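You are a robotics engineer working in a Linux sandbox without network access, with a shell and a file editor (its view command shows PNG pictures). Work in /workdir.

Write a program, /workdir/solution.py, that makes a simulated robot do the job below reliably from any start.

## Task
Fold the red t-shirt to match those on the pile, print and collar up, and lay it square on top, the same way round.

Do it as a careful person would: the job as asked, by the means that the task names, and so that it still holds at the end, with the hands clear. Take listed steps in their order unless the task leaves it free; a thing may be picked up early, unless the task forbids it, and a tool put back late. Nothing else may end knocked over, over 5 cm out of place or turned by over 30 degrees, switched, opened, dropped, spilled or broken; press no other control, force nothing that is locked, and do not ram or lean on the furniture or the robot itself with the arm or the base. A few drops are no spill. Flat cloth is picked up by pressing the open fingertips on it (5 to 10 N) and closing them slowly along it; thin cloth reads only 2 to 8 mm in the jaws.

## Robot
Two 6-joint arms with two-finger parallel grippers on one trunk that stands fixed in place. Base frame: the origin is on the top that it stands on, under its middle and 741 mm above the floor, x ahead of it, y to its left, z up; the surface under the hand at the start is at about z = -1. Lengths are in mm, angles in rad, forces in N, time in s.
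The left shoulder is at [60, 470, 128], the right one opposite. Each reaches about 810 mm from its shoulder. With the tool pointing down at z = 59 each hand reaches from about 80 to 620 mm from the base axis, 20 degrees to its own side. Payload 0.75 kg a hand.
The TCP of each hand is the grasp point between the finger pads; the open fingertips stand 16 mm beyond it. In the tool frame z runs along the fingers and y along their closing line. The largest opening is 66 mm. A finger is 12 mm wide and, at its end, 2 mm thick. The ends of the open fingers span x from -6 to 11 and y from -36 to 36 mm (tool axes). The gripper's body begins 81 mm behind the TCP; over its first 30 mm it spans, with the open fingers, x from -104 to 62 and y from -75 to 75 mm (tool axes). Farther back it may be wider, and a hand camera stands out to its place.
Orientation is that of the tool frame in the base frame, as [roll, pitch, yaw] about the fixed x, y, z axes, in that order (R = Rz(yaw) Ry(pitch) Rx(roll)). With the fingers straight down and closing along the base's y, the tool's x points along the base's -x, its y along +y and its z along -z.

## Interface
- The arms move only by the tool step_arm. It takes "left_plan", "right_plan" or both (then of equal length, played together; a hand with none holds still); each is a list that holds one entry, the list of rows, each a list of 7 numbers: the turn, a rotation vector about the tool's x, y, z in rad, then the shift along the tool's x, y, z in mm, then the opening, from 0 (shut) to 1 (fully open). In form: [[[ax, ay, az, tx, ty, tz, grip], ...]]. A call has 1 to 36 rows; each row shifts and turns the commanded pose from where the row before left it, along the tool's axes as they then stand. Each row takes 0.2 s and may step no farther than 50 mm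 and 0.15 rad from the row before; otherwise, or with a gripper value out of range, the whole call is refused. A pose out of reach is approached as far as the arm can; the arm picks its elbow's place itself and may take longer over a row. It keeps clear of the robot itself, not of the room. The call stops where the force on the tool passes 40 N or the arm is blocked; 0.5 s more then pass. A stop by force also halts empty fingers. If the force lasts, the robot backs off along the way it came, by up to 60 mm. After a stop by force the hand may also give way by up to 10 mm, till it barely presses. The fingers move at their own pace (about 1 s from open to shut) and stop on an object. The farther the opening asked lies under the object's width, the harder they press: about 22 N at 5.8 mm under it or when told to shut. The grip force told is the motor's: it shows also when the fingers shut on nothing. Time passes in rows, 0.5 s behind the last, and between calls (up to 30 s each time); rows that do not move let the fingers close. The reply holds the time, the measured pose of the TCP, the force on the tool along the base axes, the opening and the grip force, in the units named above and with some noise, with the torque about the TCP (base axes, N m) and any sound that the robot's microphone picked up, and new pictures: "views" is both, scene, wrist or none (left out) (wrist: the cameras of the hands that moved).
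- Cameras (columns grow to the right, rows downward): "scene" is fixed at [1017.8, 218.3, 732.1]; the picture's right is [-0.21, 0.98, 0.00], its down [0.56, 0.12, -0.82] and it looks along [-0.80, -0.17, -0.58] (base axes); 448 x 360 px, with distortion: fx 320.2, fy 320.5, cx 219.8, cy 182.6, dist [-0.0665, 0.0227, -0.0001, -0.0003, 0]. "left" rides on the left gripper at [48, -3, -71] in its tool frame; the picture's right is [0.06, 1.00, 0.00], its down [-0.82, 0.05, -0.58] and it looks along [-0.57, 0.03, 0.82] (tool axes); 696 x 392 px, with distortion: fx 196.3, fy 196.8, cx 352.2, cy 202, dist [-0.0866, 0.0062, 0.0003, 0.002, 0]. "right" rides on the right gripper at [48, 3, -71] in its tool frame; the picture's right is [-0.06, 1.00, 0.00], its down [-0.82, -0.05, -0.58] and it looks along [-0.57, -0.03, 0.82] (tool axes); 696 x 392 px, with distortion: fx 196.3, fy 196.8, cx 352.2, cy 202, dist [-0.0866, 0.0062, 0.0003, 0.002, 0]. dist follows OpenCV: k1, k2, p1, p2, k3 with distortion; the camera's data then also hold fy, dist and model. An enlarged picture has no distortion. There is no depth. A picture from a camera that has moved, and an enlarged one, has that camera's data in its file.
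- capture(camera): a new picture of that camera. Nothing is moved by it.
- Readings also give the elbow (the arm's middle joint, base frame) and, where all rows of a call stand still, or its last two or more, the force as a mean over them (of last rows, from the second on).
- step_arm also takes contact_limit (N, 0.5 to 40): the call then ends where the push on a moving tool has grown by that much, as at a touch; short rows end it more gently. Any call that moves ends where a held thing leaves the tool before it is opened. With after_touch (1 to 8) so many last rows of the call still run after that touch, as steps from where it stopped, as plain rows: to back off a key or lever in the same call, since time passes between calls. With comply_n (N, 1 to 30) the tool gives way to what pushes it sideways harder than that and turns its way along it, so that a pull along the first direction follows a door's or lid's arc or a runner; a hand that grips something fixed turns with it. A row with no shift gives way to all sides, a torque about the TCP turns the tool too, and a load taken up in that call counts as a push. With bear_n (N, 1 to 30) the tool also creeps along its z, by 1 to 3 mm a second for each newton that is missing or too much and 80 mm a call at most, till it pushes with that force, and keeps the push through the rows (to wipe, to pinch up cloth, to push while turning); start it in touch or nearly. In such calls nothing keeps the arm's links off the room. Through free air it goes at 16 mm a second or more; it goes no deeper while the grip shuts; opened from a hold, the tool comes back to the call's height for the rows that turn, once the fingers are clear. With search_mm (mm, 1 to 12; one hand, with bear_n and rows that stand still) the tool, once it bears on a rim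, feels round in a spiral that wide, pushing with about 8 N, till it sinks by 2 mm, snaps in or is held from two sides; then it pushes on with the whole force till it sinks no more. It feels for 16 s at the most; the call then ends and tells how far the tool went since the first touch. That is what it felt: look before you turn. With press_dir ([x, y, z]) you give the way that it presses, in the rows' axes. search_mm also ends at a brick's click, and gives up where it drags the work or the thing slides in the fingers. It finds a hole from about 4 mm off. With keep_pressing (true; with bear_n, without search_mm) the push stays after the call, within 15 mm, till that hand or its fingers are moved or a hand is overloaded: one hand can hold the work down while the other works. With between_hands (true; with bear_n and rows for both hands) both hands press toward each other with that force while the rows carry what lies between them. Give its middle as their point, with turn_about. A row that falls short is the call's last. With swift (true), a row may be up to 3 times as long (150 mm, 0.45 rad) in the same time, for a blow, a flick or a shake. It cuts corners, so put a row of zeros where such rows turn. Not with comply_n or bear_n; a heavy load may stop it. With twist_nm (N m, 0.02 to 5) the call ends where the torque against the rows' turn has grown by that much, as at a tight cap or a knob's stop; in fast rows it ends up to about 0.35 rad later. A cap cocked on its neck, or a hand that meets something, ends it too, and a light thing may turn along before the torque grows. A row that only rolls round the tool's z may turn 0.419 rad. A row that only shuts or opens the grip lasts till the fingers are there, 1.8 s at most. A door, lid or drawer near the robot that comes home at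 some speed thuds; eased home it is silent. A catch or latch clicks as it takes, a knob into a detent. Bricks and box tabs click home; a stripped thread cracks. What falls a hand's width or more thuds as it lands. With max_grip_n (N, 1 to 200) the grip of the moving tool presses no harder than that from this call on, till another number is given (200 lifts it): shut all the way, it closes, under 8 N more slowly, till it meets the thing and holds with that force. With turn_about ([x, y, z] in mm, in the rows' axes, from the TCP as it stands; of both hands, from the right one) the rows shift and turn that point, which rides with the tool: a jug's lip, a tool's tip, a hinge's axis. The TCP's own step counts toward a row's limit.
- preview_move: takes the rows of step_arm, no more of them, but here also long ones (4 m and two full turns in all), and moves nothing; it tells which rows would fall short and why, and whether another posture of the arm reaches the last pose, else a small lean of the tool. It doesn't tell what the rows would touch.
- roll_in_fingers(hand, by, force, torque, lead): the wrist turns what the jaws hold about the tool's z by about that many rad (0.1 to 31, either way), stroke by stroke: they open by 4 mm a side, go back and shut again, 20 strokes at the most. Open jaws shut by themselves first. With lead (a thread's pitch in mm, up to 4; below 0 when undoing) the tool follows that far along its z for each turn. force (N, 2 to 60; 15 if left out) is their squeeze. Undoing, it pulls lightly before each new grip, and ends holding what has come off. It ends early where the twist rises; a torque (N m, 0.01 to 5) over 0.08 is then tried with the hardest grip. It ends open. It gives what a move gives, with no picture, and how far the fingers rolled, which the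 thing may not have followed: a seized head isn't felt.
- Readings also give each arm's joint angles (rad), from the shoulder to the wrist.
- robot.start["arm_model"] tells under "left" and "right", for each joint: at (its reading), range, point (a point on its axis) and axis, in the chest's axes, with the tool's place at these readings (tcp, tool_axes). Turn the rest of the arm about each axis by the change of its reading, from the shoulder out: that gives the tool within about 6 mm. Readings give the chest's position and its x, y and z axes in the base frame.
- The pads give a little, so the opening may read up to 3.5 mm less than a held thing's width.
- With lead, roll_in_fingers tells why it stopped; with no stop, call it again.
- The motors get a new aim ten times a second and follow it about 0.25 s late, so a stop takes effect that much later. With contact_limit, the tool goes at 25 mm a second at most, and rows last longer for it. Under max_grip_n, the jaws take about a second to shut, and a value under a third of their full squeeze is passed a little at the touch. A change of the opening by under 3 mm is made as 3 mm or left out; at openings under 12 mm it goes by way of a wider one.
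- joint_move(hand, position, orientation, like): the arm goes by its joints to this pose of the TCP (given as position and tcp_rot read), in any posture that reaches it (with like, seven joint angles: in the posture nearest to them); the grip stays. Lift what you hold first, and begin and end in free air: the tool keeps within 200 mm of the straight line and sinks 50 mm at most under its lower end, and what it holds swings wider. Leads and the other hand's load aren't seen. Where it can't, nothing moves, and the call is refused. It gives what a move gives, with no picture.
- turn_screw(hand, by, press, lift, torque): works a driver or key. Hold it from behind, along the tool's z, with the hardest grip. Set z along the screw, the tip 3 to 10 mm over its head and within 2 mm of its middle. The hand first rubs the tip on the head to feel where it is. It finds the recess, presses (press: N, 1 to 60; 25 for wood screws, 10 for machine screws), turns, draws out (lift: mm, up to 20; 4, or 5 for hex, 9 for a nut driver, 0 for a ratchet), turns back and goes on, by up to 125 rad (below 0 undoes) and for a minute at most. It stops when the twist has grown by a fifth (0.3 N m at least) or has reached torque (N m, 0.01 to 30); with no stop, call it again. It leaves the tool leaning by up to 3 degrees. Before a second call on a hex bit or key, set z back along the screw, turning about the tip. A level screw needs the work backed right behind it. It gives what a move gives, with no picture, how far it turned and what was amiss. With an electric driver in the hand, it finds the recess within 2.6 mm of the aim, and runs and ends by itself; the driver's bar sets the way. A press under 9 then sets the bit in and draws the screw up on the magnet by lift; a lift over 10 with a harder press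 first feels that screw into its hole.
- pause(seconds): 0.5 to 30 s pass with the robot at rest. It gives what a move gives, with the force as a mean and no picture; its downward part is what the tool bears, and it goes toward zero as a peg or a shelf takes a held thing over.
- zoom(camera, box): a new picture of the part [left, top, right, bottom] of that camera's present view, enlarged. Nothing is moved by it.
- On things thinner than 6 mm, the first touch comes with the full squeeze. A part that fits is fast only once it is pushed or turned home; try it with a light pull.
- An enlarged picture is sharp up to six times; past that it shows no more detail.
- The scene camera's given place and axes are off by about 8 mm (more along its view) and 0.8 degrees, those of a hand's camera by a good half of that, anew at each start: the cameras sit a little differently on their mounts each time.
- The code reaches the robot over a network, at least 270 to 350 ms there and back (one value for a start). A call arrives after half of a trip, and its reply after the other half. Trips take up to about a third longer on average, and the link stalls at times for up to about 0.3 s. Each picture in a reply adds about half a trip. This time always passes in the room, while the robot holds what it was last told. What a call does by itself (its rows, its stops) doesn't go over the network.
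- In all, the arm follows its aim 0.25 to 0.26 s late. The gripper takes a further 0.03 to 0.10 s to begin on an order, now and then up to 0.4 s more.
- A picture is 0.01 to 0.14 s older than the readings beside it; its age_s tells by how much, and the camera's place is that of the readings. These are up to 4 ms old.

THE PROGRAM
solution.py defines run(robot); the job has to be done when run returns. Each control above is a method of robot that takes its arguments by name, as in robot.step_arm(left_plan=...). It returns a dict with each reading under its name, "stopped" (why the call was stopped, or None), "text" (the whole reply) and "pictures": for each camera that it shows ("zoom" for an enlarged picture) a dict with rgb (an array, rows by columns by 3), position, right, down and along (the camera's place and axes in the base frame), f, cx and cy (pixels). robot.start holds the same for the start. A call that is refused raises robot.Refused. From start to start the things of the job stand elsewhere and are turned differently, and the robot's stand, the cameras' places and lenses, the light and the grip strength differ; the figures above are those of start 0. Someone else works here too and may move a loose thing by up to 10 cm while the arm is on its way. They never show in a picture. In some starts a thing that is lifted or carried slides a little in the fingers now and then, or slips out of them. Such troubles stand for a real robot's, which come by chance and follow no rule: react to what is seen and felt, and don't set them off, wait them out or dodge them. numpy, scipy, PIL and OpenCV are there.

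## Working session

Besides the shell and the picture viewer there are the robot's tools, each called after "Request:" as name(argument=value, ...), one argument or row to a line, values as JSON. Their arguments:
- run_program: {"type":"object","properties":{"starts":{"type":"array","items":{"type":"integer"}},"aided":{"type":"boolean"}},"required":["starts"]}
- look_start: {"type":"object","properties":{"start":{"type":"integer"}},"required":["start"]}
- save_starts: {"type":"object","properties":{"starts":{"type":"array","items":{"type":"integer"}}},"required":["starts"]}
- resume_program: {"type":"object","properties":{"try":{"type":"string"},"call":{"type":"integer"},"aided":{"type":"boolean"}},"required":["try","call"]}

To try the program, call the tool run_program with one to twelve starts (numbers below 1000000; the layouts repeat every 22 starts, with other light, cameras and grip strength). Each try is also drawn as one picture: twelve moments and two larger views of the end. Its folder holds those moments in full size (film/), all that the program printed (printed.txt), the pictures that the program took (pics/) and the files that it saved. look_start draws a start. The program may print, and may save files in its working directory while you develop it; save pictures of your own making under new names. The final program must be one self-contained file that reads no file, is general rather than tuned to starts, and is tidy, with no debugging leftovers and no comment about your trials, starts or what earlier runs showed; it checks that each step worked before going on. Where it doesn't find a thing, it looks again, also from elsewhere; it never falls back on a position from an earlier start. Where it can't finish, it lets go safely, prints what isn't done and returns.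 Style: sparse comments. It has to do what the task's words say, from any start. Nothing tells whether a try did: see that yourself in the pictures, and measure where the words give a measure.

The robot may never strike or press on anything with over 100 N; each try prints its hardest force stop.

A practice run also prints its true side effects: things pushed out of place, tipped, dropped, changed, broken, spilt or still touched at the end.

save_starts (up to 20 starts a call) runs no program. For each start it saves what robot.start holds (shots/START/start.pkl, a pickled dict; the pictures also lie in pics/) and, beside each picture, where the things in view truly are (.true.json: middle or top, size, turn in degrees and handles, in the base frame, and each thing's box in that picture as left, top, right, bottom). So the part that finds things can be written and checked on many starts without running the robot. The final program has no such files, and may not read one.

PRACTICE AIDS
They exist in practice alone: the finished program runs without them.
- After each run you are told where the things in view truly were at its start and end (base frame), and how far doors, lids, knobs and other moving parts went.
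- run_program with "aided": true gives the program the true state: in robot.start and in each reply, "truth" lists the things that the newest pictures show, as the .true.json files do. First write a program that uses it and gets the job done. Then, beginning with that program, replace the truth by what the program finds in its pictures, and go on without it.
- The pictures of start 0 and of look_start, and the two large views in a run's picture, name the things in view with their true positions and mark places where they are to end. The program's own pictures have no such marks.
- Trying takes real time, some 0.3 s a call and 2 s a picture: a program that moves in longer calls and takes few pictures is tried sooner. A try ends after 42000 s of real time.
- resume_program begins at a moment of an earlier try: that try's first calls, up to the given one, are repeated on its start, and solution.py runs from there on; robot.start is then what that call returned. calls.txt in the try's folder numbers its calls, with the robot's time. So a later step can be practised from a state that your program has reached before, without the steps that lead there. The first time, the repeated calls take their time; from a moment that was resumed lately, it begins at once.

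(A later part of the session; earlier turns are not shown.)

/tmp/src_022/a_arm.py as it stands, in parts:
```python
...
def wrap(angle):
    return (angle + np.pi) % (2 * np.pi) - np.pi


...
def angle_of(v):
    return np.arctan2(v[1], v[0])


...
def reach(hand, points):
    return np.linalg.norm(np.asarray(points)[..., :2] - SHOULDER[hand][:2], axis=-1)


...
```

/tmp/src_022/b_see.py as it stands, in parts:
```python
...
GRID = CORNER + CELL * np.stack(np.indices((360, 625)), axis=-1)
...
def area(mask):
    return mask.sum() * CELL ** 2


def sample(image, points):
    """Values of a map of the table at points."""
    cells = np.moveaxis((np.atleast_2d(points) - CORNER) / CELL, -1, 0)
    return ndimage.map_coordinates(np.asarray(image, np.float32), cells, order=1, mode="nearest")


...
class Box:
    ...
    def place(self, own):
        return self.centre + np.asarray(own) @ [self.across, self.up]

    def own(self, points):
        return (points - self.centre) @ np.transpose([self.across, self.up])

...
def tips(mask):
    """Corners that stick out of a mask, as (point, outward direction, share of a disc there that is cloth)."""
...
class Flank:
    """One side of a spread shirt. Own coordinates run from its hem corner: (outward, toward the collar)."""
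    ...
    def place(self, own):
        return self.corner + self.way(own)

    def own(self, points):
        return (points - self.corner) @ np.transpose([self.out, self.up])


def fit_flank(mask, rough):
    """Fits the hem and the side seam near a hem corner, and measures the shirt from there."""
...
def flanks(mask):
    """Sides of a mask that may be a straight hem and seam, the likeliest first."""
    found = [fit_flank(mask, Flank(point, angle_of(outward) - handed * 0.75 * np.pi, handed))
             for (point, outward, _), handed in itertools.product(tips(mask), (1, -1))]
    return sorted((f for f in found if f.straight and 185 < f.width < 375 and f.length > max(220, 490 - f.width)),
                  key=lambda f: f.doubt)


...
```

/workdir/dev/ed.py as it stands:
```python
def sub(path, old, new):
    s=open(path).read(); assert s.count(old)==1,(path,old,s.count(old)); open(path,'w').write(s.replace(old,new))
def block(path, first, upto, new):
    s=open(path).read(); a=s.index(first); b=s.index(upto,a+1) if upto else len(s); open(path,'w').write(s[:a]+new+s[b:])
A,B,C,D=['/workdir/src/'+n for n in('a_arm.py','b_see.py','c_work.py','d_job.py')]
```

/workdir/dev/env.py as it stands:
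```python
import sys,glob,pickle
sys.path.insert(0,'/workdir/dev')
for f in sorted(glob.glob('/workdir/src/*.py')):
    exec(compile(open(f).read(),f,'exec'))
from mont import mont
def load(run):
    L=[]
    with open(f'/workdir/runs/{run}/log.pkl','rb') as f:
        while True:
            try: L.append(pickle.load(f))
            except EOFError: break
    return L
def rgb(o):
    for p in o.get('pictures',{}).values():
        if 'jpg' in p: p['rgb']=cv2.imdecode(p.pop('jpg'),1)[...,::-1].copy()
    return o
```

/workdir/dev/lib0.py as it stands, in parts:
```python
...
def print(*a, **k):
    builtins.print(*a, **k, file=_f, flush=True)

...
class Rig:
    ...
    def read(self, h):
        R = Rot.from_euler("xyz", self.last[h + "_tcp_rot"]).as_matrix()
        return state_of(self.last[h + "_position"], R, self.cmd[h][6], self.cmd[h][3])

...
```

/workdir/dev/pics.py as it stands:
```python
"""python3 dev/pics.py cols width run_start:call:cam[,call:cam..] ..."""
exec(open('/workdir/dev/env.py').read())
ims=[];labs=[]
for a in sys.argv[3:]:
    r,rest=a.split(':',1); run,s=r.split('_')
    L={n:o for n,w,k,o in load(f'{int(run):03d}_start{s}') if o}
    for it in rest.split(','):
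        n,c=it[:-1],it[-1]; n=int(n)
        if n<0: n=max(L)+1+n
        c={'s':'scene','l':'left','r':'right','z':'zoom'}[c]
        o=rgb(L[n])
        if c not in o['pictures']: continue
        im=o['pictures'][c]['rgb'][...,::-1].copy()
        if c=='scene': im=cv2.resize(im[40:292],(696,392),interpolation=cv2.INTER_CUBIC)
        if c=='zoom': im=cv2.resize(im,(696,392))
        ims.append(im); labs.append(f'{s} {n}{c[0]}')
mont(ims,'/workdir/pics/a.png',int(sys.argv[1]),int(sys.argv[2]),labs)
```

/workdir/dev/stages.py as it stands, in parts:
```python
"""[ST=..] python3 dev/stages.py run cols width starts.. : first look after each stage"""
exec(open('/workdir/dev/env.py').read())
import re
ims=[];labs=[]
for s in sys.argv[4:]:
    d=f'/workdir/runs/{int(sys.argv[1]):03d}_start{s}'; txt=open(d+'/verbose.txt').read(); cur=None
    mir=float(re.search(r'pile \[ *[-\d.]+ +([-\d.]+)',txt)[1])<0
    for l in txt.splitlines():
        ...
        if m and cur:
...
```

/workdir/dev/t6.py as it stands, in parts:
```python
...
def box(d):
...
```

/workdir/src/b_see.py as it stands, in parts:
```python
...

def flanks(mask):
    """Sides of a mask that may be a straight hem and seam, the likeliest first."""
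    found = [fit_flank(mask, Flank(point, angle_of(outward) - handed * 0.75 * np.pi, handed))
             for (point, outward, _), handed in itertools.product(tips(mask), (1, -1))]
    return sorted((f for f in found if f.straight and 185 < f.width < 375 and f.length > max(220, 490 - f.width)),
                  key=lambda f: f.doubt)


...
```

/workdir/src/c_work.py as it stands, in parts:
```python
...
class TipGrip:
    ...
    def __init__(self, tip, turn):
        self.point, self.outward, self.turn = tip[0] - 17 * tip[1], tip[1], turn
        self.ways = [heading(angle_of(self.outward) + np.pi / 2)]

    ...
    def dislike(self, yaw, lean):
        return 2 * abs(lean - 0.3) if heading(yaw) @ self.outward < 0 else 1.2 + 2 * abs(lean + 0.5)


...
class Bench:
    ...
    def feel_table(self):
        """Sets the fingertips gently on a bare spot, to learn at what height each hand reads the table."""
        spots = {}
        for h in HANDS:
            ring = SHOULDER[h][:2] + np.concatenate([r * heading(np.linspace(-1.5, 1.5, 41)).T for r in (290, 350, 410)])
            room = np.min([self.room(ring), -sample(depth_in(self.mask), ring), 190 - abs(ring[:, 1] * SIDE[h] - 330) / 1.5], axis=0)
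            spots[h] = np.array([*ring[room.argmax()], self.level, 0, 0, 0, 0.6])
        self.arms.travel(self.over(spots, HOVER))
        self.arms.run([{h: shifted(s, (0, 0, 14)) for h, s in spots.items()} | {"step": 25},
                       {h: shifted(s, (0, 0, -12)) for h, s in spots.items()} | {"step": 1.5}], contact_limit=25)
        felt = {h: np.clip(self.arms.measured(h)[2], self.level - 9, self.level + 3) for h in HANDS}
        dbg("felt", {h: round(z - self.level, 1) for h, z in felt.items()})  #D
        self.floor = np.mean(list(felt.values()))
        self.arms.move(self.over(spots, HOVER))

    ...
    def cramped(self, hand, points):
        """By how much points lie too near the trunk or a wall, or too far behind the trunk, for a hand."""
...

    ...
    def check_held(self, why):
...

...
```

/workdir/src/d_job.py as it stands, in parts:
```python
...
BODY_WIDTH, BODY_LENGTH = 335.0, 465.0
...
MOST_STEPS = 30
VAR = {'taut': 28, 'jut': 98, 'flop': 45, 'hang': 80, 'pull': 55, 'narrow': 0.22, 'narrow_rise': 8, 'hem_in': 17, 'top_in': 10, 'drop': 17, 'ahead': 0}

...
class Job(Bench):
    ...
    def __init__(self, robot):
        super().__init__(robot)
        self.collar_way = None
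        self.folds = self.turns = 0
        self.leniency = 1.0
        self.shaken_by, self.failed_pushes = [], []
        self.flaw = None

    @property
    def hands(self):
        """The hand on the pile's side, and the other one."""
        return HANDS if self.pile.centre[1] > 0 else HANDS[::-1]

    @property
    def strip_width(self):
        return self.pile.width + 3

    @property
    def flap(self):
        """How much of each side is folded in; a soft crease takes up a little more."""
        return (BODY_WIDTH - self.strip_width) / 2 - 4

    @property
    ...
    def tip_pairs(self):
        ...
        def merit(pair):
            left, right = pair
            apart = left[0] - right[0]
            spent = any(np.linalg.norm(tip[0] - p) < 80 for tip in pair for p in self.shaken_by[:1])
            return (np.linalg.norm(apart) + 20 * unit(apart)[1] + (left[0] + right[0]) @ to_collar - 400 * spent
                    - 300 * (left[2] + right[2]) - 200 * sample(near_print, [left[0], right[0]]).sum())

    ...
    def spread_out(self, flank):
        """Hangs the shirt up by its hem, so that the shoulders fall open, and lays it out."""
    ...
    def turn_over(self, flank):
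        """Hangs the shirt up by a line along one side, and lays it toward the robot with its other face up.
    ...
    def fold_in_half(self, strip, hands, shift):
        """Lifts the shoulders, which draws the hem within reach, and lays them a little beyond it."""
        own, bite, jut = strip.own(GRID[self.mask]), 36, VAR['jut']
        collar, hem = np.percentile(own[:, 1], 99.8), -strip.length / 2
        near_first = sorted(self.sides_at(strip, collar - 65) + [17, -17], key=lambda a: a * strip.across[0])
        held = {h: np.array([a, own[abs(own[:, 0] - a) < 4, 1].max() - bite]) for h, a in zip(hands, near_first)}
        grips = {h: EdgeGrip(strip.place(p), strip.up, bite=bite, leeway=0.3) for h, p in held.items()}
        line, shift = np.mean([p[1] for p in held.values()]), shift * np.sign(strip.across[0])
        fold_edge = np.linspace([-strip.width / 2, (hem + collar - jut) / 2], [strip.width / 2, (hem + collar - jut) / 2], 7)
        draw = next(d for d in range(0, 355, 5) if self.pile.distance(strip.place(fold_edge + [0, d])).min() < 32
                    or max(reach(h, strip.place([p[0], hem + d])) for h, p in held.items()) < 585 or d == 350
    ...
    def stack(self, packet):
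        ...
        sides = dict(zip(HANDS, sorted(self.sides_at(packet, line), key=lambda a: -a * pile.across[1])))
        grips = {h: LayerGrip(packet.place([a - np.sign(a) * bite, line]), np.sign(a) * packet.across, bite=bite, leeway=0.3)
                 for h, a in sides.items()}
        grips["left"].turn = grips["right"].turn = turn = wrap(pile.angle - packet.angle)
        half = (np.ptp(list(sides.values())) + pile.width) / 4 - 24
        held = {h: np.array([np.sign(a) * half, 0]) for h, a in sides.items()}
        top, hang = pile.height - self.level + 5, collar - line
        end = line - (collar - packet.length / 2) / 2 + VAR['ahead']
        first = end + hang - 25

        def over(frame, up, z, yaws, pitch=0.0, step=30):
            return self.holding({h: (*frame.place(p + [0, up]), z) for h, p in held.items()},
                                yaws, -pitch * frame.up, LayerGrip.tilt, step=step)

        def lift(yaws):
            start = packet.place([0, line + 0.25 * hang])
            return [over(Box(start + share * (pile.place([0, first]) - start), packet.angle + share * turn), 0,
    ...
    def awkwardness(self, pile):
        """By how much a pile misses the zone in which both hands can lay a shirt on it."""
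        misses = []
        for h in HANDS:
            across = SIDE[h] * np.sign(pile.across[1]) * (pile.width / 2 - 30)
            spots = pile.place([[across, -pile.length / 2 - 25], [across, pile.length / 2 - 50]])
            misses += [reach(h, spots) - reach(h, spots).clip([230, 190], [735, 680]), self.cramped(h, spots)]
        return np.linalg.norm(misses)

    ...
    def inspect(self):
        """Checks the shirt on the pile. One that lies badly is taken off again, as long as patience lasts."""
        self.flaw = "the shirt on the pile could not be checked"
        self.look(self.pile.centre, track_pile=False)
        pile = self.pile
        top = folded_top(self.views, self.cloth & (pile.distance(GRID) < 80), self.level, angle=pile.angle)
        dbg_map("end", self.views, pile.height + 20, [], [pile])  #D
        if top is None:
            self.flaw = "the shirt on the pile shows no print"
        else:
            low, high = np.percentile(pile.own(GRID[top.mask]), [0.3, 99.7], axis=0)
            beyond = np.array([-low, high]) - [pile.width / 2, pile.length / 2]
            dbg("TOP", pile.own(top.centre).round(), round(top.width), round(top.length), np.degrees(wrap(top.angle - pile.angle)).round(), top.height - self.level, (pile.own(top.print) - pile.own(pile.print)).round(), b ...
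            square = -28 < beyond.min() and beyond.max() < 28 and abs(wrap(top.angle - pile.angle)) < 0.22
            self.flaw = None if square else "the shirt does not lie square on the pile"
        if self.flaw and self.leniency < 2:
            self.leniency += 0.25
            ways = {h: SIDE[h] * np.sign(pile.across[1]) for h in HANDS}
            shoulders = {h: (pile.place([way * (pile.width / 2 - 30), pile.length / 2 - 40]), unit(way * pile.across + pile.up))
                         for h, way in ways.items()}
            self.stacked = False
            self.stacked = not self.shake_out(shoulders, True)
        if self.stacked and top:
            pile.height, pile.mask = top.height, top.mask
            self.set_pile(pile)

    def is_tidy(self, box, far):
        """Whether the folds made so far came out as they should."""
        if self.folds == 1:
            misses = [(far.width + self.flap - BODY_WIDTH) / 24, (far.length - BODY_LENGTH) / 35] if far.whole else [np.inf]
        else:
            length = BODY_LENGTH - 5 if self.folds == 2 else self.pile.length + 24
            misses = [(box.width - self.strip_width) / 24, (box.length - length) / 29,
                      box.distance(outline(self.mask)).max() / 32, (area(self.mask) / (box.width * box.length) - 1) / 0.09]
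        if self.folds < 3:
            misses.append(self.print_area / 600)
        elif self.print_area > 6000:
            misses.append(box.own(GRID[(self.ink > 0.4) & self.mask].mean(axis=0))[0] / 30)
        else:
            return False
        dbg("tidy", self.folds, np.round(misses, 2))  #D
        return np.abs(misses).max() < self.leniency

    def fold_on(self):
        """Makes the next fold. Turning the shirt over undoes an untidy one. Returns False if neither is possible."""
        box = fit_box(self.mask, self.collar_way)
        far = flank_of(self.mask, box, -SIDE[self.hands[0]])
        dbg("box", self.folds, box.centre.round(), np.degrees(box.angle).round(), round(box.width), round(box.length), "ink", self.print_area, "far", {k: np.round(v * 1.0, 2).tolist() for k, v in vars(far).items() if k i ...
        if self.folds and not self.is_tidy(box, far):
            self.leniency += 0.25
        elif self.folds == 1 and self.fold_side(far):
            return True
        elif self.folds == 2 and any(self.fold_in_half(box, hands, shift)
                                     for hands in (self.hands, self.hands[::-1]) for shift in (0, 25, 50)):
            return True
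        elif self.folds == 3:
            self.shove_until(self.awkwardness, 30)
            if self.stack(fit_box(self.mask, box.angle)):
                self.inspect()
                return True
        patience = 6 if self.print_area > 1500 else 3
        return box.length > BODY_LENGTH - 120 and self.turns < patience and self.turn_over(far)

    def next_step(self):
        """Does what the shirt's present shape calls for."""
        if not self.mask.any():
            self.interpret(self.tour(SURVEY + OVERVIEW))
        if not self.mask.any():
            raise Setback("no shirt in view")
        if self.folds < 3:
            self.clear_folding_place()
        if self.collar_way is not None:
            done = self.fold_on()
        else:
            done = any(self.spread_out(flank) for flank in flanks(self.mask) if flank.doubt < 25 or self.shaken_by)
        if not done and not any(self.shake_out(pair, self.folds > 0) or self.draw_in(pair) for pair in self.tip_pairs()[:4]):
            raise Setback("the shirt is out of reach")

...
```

View /workdir/pics/a.png

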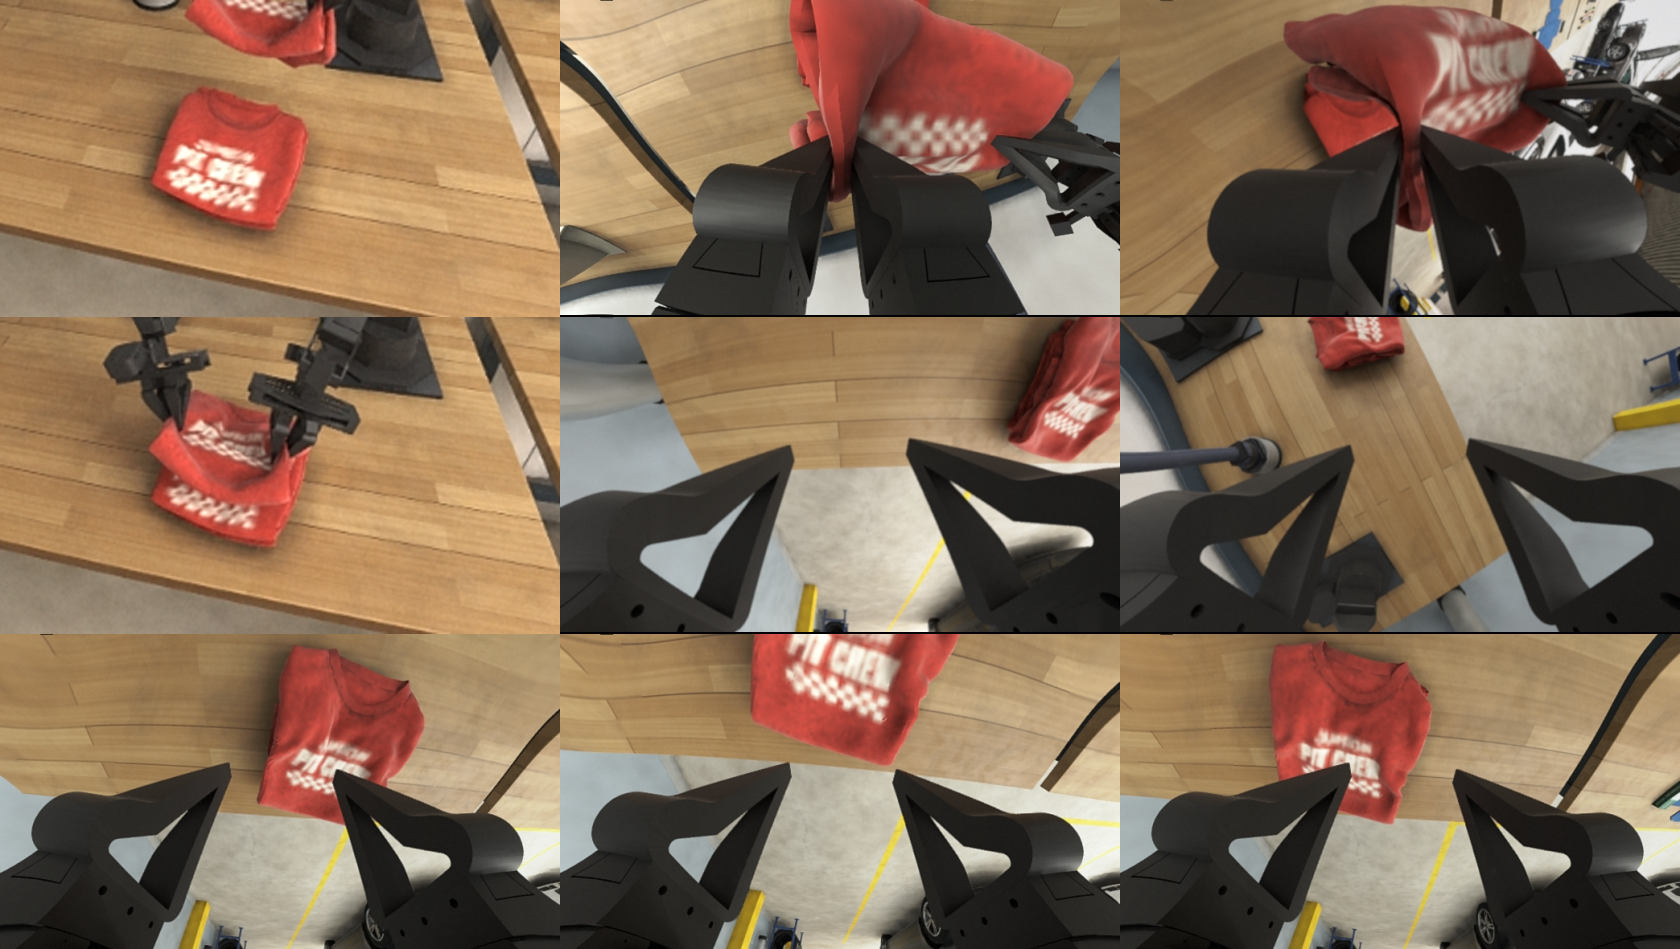

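```bash
cd /workdir && grep -vE "^\[[0-9]+\] (tour|pinch|close_on)|^calib|^plan|^pairs" runs/021_start1101/verbose.txt | cut -c1-210 | head -50; python3 dev/stages.py 21 4 480 1101
```

```text
walled
stale views []
look 11 area 27906.25 pile [ 263. -226.] 10.0 204 226 32 [ -1. -59.]
[12] feel_table<survey t=50.3 real=121 rows=16 | l [442 320 123] e[-2  1  0] F[-4  3 -2] w40.0 | r [ 469 -439  123] e[-5  1 -3] F[-6 -1  0] w40.8
[13] feel_table<survey t=59.2 real=128 rows=23 | l [442 320 -14] e[1 1 7] F[ 0  0 14] w40.3 | r [ 469 -439  -14] e[2 2 6] F[-2 -1 14] w41.0
felt {'left': np.float64(-5.0), 'right': np.float64(-6.0)}
[14] feel_table<survey t=60.7 real=130 rows=3 | l [442 320 123] e[-3  2 -9] F[ 1  0 -3] w40.0 | r [ 469 -439  123] e[ -3   2 -13] F[ 0  1 -4] w40.8
shove {'right': array([ 140.46366416, -211.21368398,    2.04230348,    3.32054722,    0.34441061,    0.06230033,    1.        ])} 92 58 [ 308. -222.] -1.0
[15] shove<wrapped t=68.2 real=138 rows=25 | l [260 480 290] e[ 0 -1 -3] F[ 1  0 -2] w65.7 | r [  86 -221   82] e[ 3 -2  1] F[ 2 -4 -2] w65.8
[17] shove<wrapped t=73.3 real=143 rows=16 | r [ 161 -183   82] e[ 1 -3 -3] F[-1  0 -4] w65.8
look 23 area 27706.25 pile [ 300. -214.] 4.0 204 231 32 [  0. -54.]
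shake_out [210.   97.5] 25.0 6 200
no plan (211, [('left', [62.0, 333.0], 7), ('right', [113.0, 139.0], 51)])
draw_in [110.  122.5] [420. -30.]
[28] carry<handle t=110.5 real=445 rows=12 | l [420 -30   2] e[ 1  5 -4] F[-7  9  1] w3.1
[29] let_go<handle t=113.3 real=509 rows=8 | l [415 -24 140] e[  0   3 -25] F[ 1 -2 -2] w30.2
look 32 area 46925.0 pile [ 301. -213.] 5.0 207 232 32 [ -1. -55.]
shove {'right': array([ 291.50924976, -105.06115101,    2.04230348,    1.65447065,    0.02925185,   -0.34877547,    1.        ])} 76 53 [ 306. -273.] 5.0
[33] shove<wrapped t=132.7 real=530 rows=29 | l [260 480 290] e[-1  0  2] F[0 0 3] w63.4 | r [287 -50  82] e[ 1 -2  4] F[-4 -9 -2] w65.8
[35] shove<wrapped t=137.8 real=536 rows=16 | r [ 294 -135   82] e[ 0 -2 -7] F[ 1  1 -4] w65.8
look 41 area 46381.25 pile [ 306. -272.] 1.0 206 234 32 [ -3. -54.]
shake_out [202.5  45. ] 25.0 1 356
[46] carry<shake_out t=179.1 real=939 rows=11 | l [320 366 397] e[-2  0 -1] F[-4  0 -6] w3.6 | r [320  54 227] e[-2  2 -8] F[3 6 2] w4.3
[47] shake_out<wrapped t=181.8 real=1009 rows=7 | l [320 396 414] e[ 2  0 -3] F[ 2  0 -3] w3.6 | r [320  24 210] e[ 0  4 -9] F[ 8 12  4] w4.3
[48] carry<shake_out t=188.9 real=1189 rows=31 | l [373 365   4] e[3 3 7] F[1 0 1] w3.6 | r [557 -30   4] e[3 0 5] F[-4 -3  1] w4.2
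[49] let_go<shake_out t=192.3 real=1246 rows=9 | l [373 365 141] e[-2  2 -5] F[ 1  0 -4] w29.6 | r [546 -40 143] e[ -2  -2 -16] F[ 3  4 -1] w30.2
look 52 area 119987.5 pile [ 306. -272.] 1.0 208 232 32 [ -3. -56.]
spread_out [142.5  37.5] 15.0 390 9 274
[57] carry<handle t=223.5 real=1372 rows=15 | l [107 170 472] e[-2 -2 -3] F[ 0  4 -8] w2.6 | r [178 -95 472] e[ 1 -1  3] F[ -2  -5 -10] w2.6
[58] carry<handle t=230.2 real=1522 rows=27 | l [456 263   4] e[-3  3  1] F[-5  2  0] w2.6 | r [527  -1   4] e[ 0 -2  4] F[-3 -3  1] w2.3
[59] let_go<handle t=233.6 real=1599 rows=10 | l [494 274 137] e[ -1   3 -12] F[ 1  0 -3] w29.8 | r [550  -6 136] e[ -1   1 -21] F[ 1  1 -4] w29.8
look 62 area 142031.25 pile [ 307. -272.] 1.0 208 233 32 [ -3. -56.]
box 0 [321.  90.] 194.0 346 418 ink 0.0 far {'corner': [569.69, -23.4], 'angle': 3.42, 'width': 341.04, 'length': 434.94, 'whole': 0.0}
turn_over -55 [240.  412.5] -102.0 53 -20 374 416
[67] carry<handle t=266.5 real=1841 rows=19 | l [432 352 418] e[ 4 -2 -5] F[ 4 -1  0] w2.9 | r [355  -7 418] e[-1 -1  5] F[-2 -3 -1] w2.5
[68] carry<handle t=273.6 real=1920 rows=29 | l [236 394   8] e[0 1 1] F[ 4 -2 -1] w2.9 | r [160  34   8] e[1 4 9] F[1 1 3] w2.5
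[69] let_go<handle t=277.1 real=1963 rows=9 | l [241 418 145] e[-4  0 -6] F[ 1 -1 -2] w29.8 | r [154  10 145] e[ 1  1 -9] F[ 0  0 -4] w29.5
look 72 area 121175.0 pile [ 306. -273.] 1.0 209 236 32 [ -5. -55.]
box 0 [323. 193.] -92.0 258 446 ink 10218.75 far {'corner': [457.48, 407.87], 'angle': -1.63, 'width': 254.07, 'length': 449.52, 'whole': 1.0}
turn_over -48 [240.  412.5] -102.0 54 55 428 427
[77] carry<handle t=301.9 real=2073 rows=12 | l [432 352 400] e[-4  1 -1] F[-5  2 -7] w2.7 | r [351 -28 400] e[-3  3  0] F[-3 -6 -7] w2.6
[78] carry<handle t=309.6 real=2162 rows=32 | l [236 394   8] e[1 1 0] F[ 4 -2 -1] w2.7 | r [155  13   8] e[3 2 9] F[1 1 2] w2.6
[79] let_go<handle t=313.1 real=2204 rows=9 | l [241 418 145] e[-4  0 -7] F[ 0  0 -3] w29.6 | r [150 -11 145] e[  1   0 -10] F[ 0  0 -4] w29.6
look 82 area 133162.5 pile [ 307. -272.] -0.0 207 233 32 [ -2. -56.]
box 1 [315. 160.] -103.0 300 422 ink 0.0 far {'corner': [508.13, 325.21], 'angle': -1.84, 'width': 298.67, 'length': 434.6, 'whole': 1.0}
tidy 1 [ 0.92 -0.87  0.  ]
fold_side {'left': array([-31.44438615,  29.44825724]), 'right': array([ 62.49708329, 260.51727099])} {'left': np.float64(-91.31114439146495), 'right': np.float64(-79.00376051147924)}
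[87] carry<handle t=339.8 real=2434 rows=16 | l [355 337  10] e[2 1 4] F[-1 -1  3] w2.3 | r [226 133  22] e[1 0 5] F[-2 -7  1] w2.3
[88] let_go<handle t=343.3 real=2493 rows=11 | l [301 352 146] e[-1  4 -5] F[ 1  0 -3] w29.4 | r [177 134 159] e[  2   3 -14] F[ 0  0 -3] w29.2
look 91 area 86325.0 pile [ 305. -272.] 1.0 209 233 32 [ -4. -55.]
```

View /workdir/pics/a.png

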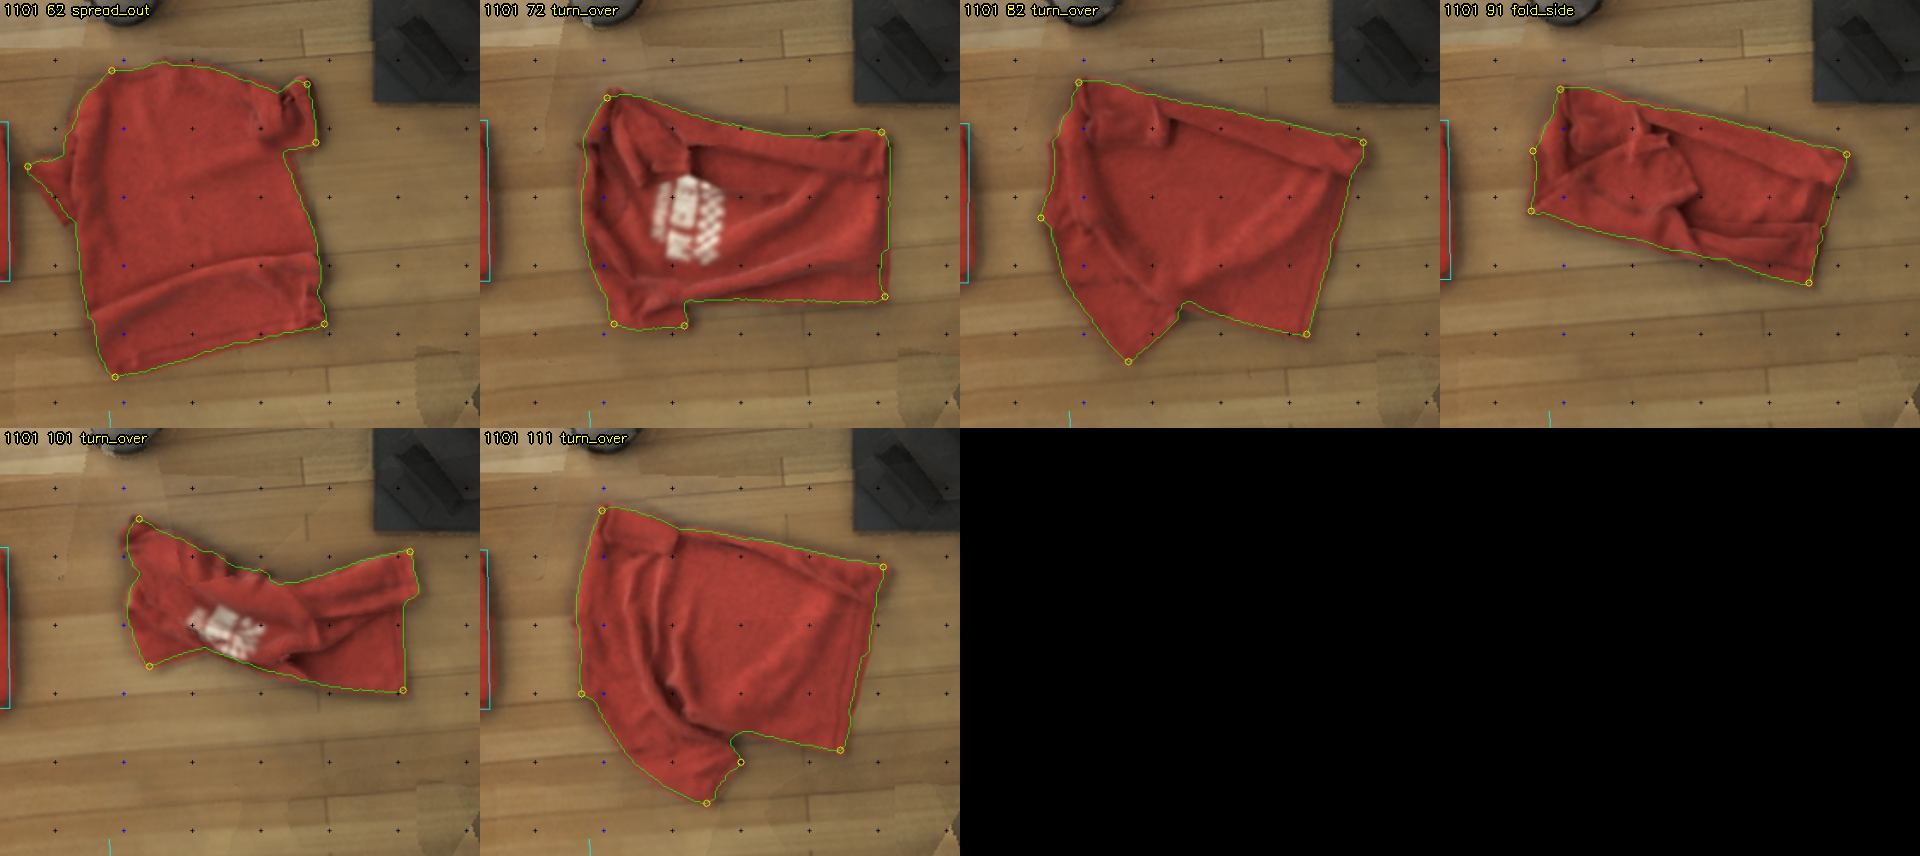

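```bash
cd /workdir && for d in runs/017_* runs/021_*; do echo -n "${d:5} "; grep -E "^tidy [12]|^turn_over|^walled" $d/verbose.txt | sed -E 's/turn_over (-?[0-9]+) \[[^]]*\] (-?[0-9]+)\.0 [0-9]+/T\1,\2/; s/  +/ /g' | tr '\n' ';' | cut -c1-230; echo; done; python3 dev/pics.py 3 560 21_1101:77s,77l,77r,78s,78l,78r
```

```text
017_start552 T-48,102 55 428 427;tidy 1 [-0.38 -0.29 0. ];tidy 2 [-0.4 -0.51 0.23 -0.05 0. ];

017_start555 T-48,102 55 429 428;tidy 1 [-0.13 -0.28 0. ];tidy 2 [-0.44 -0.2 0.33 0.02 0. ];

017_start558 T-47,98 55 439 427;tidy 1 [ 0.16 -0.01 0. ];tidy 2 [-0.37 -0.22 0.39 0.02 0. ];

017_start559 walled;T-48,-102 55 408 428;tidy 1 [-0.51 0.04 0. ];tidy 2 [-0.33 -0.21 0.48 -0.04 0. ];

017_start560 T-49,102 55 443 429;T-49,102 20 443 429;T-49,102 -20 443 429;T-56,102 55 441 429;T-56,102 20 441 429;T-56,102 -20 441 429;

017_start563 walled;T-34,-102 -20 383 416;T-49,-102 55 452 428;tidy 1 [-0.08 0.27 0. ];tidy 2 [-0.38 -0.09 0.25 -0.03 0. ];

017_start564 T-49,102 55 442 428;tidy 1 [0.22 0.06 0. ];tidy 2 [-0.37 -0.12 0.17 -0.03 0. ];

017_start565 T-44,102 55 445 425;tidy 1 [-1.14 -0.1 0. ];T-29,102 -20 435 416;T-44,102 55 451 425;tidy 1 [0.5 0.34 0. ];tidy 2 [-0.57 -0.04 0.3 -0.09 0. ];

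017_start566 T-49,102 55 419 429;tidy 1 [0.27 0.14 0. ];tidy 2 [-0.55 -0.12 0.28 -0.07 0. ];

017_start567 T-48,98 55 433 428;tidy 1 [ 2.04 -0.41 0. ];T-29,98 -20 407 416;T-69,98 55 412 428;tidy 1 [ 0.23 -0.27 0. ];tidy 2 [-0.35 -0.53 0.37 0.05 0. ];

017_start569 T-66,102 55 427 429;tidy 1 [ 0.02 -0.13 0. ];tidy 2 [-0.53 -0.45 0.26 0.02 0. ];

017_start571 T-49,102 55 420 429;tidy 1 [-0.31 -0.44 0. ];tidy 2 [-0.29 -0.46 0.31 -0.04 0. ];

021_start1101 walled;T-55,-102 -20 374 416;T-48,-102 55 428 427;tidy 1 [ 0.92 -0.87 0. ];tidy 2 [-0.43 -1.03 0.37 -0.04 0. ];T-29,-102 -20 425 416;T-92,-102 55 440 427;

021_start1126 T-47,102 55 494 427;tidy 1 [inf 0.];T-29,102 -20 386 416;T-64,102 55 506 426;

021_start660 T-49,102 -20 366 416;T-49,102 55 604 428;

021_start661 T-49,102 55 426 428;tidy 1 [-0.56 -0.18 0. ];tidy 2 [-0.77 -0.35 0.41 0.05 0. ];

021_start663 T-49,102 55 420 428;tidy 1 [0.22 0.2 0. ];tidy 2 [-0.36 0.24 0.2 -0.1 0. ];

021_start664 T-49,102 55 432 428;tidy 1 [-0.44 0.03 0. ];tidy 2 [-0.36 -0.03 0.25 -0.03 0. ];

021_start666 T-48,102 55 430 428;tidy 1 [ 0.16 -0.19 0. ];tidy 2 [-0.54 -0.21 0.24 0.01 0. ];

021_start667 T-48,98 55 414 428;tidy 1 [0.3 0.35 0. ];tidy 2 [-0.37 0.16 0.37 -0.01 0. ];

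021_start671 T-46,102 55 442 427;tidy 1 [-0.09 -0.26 0. ];tidy 2 [-0.11 -0.14 0.23 -0.06 0. ];

021_start672 T-48,102 55 438 428;tidy 1 [0.09 0.16 0. ];tidy 2 [-0.3 0.07 0.33 0.02 0. ];

021_start678 T-49,102 55 417 428;tidy 1 [-0.09 0.13 0. ];tidy 2 [-0.53 0.12 0.3 -0.04 0. ];

021_start680 T-48,102 55 435 428;tidy 1 [-0.23 0.02 0. ];tidy 2 [-0.26 -0.06 0.22 0.02 0. ];
```

View /workdir/pics/a.png

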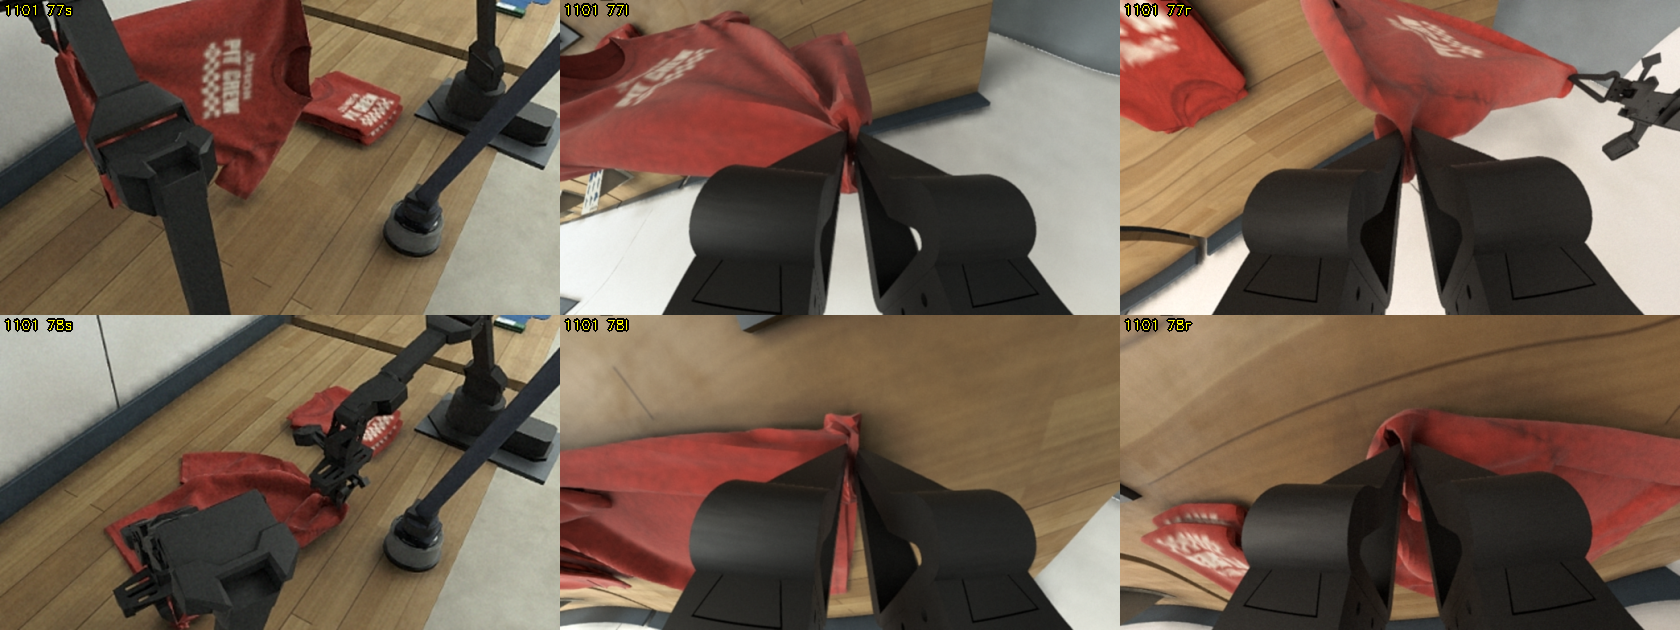

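```bash
cd /workdir && cat dev/q8.py; cat dev/q9.py | head -30; cat dev/all6.sh
```

```text
exec(open('/workdir/dev/env.py').read())
rows=[]
for f in sorted(glob.glob('runs/*/masks.pkl')):
    for m in pickle.load(open(f,'rb')):
        M=m['mask']
        if not M.any() or not m['truth']: continue
        H=np.array(m['truth']['own_corners'])[:2,:2]; ink=(m['ink']>.4)&M
        for k,x in enumerate(flanks(M)[:2]):
            out,up=x.own(GRID[M]).T
            ws=[np.ptp(out[abs(up-r)<5]) for r in range(30,190,15)]
            iu=x.own(GRID[ink])[:,1]
            rows.append((abs(x.own(H)[:,1]).max()<35,m['stage'][:6],k,f"{f[14:-10]}/{m['n']}",x.width,x.length,x.doubt,np.ptp(ws),(iu<190).sum()*6.25,np.ptp(out[up>190])-x.width,area(M)/1000))
import collections
for T in (True,False):
  for st in 'shake_ draw_i spread turn_o'.split():
    R=[r for r in rows if r[0]==T and r[1]==st and (r[2]==0 or not T)]
    if not R: continue
    print(T,st,len(R)); A=np.array([r[4:] for r in R])
    if T: print(np.percentile(A,[0,10,50,90,100],axis=0).round())
    for r in R:
        if (not T and r[6]<30) or (T and st=='shake_' and (r[7]>25 or r[6]>12 or r[8]>0 or r[9]<70)): print('   ',r[3],np.round(r[4:]))
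exec(open('/workdir/dev/env.py').read())
ims=[];labs=[]
for f in sorted(glob.glob('runs/*/masks.pkl')):
    for m in pickle.load(open(f,'rb')):
        M=m['mask']
        if not M.any() or not m['truth'] or m['stage']!='spread_out': continue
        b=fit_box(M,m['laid']); a,u=b.own(GRID[M]).T; ink=(m['ink']>.4)&M
        lo=np.percentile(u,1); top=u.max()
        w=[np.ptp(a[abs(u-lo-r)<6]) for r in (30,60,90,120)]
        print(f[14:-10],m['n'],round(area(M)/1000),'ink',round(area(ink)/1000),'ang',round(np.degrees(wrap(b.angle-m['laid']))),'L',round(b.length),round(top-lo),np.round(w),'sl',round(np.ptp(a[u>top-200])))
        im=cv2.imread(f"{f[:-10]}/m{m['n']:03d}_look.jpg"); mir=m['pile']['centre'][1]<0
        if f[5:8]>'016': ims.append(im[130:630,290:770] if not mir else im[130:630,480:960]); labs.append(f"{f[14:-10]} {m['n']}")
mont(ims[:32],'pics/a.png',8,230,labs[:32])
cd /workdir; python3 dev/t6.py 110 111 113 114 116 117 119 121 2>&1 | cut -c1-250 > /tmp/o1 & python3 dev/t6.py 122 123 128 129 14 16 5 61 2>&1 | cut -c1-250 > /tmp/o2; wait; cat /tmp/o1 /tmp/o2
```

```bash
cd /workdir && python3 - <<'E'
exec(open('dev/ed.py').read())
sub(C,"tip[0] - 17 * tip[1]","tip[0] - 14 * tip[1]")
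sub(C,"2 * abs(lean - 0.3) if","2 * abs(lean - 0.42) if")
sub(D,"- 200 * sample(near_print","- 330 * sample(near_print")
sub(D,"first = end + hang - 25","first = end + hang - 45")
sub(D,'''            spots = pile.place([[across, -pile.length / 2 - 25], [across, pile.length / 2 - 50]])
            misses += [reach(h, spots) - reach(h, spots).clip([230, 190], [735, 680]), self.cramped(h, spots)]''',
'''            spots = pile.place([[across, 70 - pile.length / 2], [across, pile.length / 2 - 35]])
            misses += [reach(h, spots) - reach(h, spots).clip([190, 215], [700, 720]), self.cramped(h, spots)]''')
sub(D,"own, bite, jut = strip.own(GRID[self.mask]), 36, VAR['jut']","own, bite, jut = strip.own(GRID[self.mask]), 36, 2 * self.packet_length + 64 - strip.length")
sub(D,"'jut': 98, ","")
sub(D,'''    @property
    def flap(self):''','''    @property
    def packet_length(self):
        """The pile's top face, which is what is measured, ends short of its rounded edges."""
        return self.pile.length + 17

    @property
    def flap(self):''')
sub(D,'''            length = BODY_LENGTH - 5 if self.folds == 2 else self.pile.length + 24
            misses = [(box.width - self.strip_width) / 24, (box.length - length) / 29,''',
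'''            length, play = (BODY_LENGTH - 5, 38) if self.folds == 2 else (self.packet_length, 22)
            misses = [(box.width - self.strip_width) / 24, (box.length - length) / play,''')
sub(D,"self.leniency += 0.25\n        elif","self.leniency += 0.1\n        elif")
sub(D,'''self.leniency < 2:
            self.leniency += 0.25''','''self.leniency < 1.5:
            self.leniency += 0.2''')
sub(D,"contact_limit=25)\n        self.check_held(None)","contact_limit=15 if folded else 25)\n        self.check_held(None)")
sub(D,"return box.length > BODY_LENGTH - 120 and self.turns < patience and self.turn_over(far)",
"spread = self.folds == 2 or area(self.mask) > 0.62 * BODY_WIDTH * BODY_LENGTH\n        return spread and box.length > BODY_LENGTH - 120 and self.turns < patience and self.turn_over(far)")
sub(D,'''        if self.collar_way is not None:
            done = self.fold_on()
        else:
            done = any(self.spread_out(flank) for flank in flanks(self.mask) if flank.doubt < 25 or self.shaken_by)
''','''        found = flanks(self.mask, (self.ink > 0.4) & self.mask) if self.folds < 2 else []
        if self.collar_way is not None and found and found[0].sure and abs(wrap(found[0].angle - self.collar_way)) > 0.8:
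            self.collar_way, self.folds = None, 0
        if self.collar_way is not None:
            done = self.fold_on()
        else:
            done = any(self.spread_out(flank) for flank in found if flank.doubt < (32 if self.shaken_by else 25))
''')
sub(B,'''def flanks(mask):
    """Sides of a mask that may be a straight hem and seam, the likeliest first."""
    found = [fit_flank(mask, Flank(point, angle_of(outward) - handed * 0.75 * np.pi, handed))
             for (point, outward, _), handed in itertools.product(tips(mask), (1, -1))]
    return sorted((f for f in found if f.straight and 185 < f.width < 375 and f.length > max(220, 490 - f.width)),
                  key=lambda f: f.doubt)
''','''def flanks(mask, ink):
    """Sides of a mask that may be a straight hem and seam, well away from the print, the likeliest first."""
    found = []
    for (point, outward, _), handed in itertools.product(tips(mask), (1, -1)):
        flank = fit_flank(mask, Flank(point, angle_of(outward) - handed * 0.75 * np.pi, handed))
        (out, up), printed = flank.own(GRID[mask]).T, flank.own(GRID[ink])[:, 1]
        if flank.straight and 185 < flank.width < 375 and flank.length > max(220, 490 - flank.width) and area(printed < 150) < 600:
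            widths = [area(abs(up - rung) < 10) / 20 for rung in range(30, 190, 15)]
            flank.sure = (flank.doubt < 10 and np.ptp(widths) < 25 and area(printed < 190) < 100
                          and np.ptp(out) > flank.width + 80)
            found.append(flank)
    return sorted(found, key=lambda f: f.doubt)
''')
E
cat > dev/q13.py <<'E'
exec(open('/workdir/dev/env.py').read())
import collections
c=collections.Counter()
for f in sorted(glob.glob('runs/*/masks.pkl')):
    for m in pickle.load(open(f,'rb')):
        M=m['mask']
        if not M.any() or not m['truth']: continue
        H=np.array(m['truth']['own_corners'])[:2,:2]; F=flanks(M,(m['ink']>.4)&M); st=m['stage'][:6]
        if st in('spread','turn_o'): c[st,'area',area(M)>.62*335*465]+=1
        if st in('spread','turn_o') and area(M)<110000: print('small',f[14:-10],m['n'],st,area(M))
        if not F: c[st,'none']+=1; continue
        x=F[0]; T=bool(abs(x.own(H)[:,1]).max()<35); c[st,T,bool(x.sure),bool(x.doubt<32)]+=1
        if not T and x.doubt<32 and st!='fold_i': print(st,f[14:-10],m['n'],round(x.doubt),x.sure)
for k in sorted(c,key=str): print(k,c[k])
E
python3 dev/q13.py; grep -n "flanks(" dev/t6.py
```

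```text
small 330 80 spread 90600.0
spread 336 79 4 False
spread 342 49 6 False
turn_o 346 42 29 False
draw_i 346 58 32 False
fold_s 440 50 29 False
turn_o 443 42 29 False
spread 443 61 12 False
fold_s 446 50 32 False
fold_s 447 59 32 False
turn_o 449 59 16 False
turn_o 453 59 18 False
spread 458 63 14 False
small 569 44 spread 105375.0
small 1101 101 turn_o 68262.5
small 1126 46 spread 78693.75
turn_o 1126 66 6 True
shake_ 660 25 14 False
small 660 56 spread 105737.5
spread 660 56 17 False
turn_o 660 66 21 False
small 660 76 turn_o 86600.0
turn_o 660 76 26 False
('draw_i', 'none') 6
('draw_i', False, False, False) 3
('draw_i', False, False, True) 1
('draw_i', True, False, True) 1
('fold_i', 'none') 35
('fold_s', False, False, False) 6
('fold_s', False, False, True) 3
('fold_s', True, False, False) 28
('shake_', 'none') 18
('shake_', False, False, False) 1
('shake_', False, False, True) 1
('shake_', True, False, False) 2
('shake_', True, False, True) 6
('shake_', True, True, True) 47
('spread', 'area', np.False_) 2
('spread', 'area', np.True_) 53
('spread', 'none') 5
('spread', False, False, True) 5
('spread', True, False, True) 36
('spread', True, True, True) 9
('start', 'none') 48
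('turn_o', 'area', np.False_) 2
('turn_o', 'area', np.True_) 61
('turn_o', 'none') 3
('turn_o', False, False, True) 6
('turn_o', False, True, True) 1
('turn_o', True, False, False) 2
('turn_o', True, False, True) 48
('turn_o', True, True, True) 3
32:    ok('spread',any(j.spread_out(f) for f in flanks(j.mask)))
```

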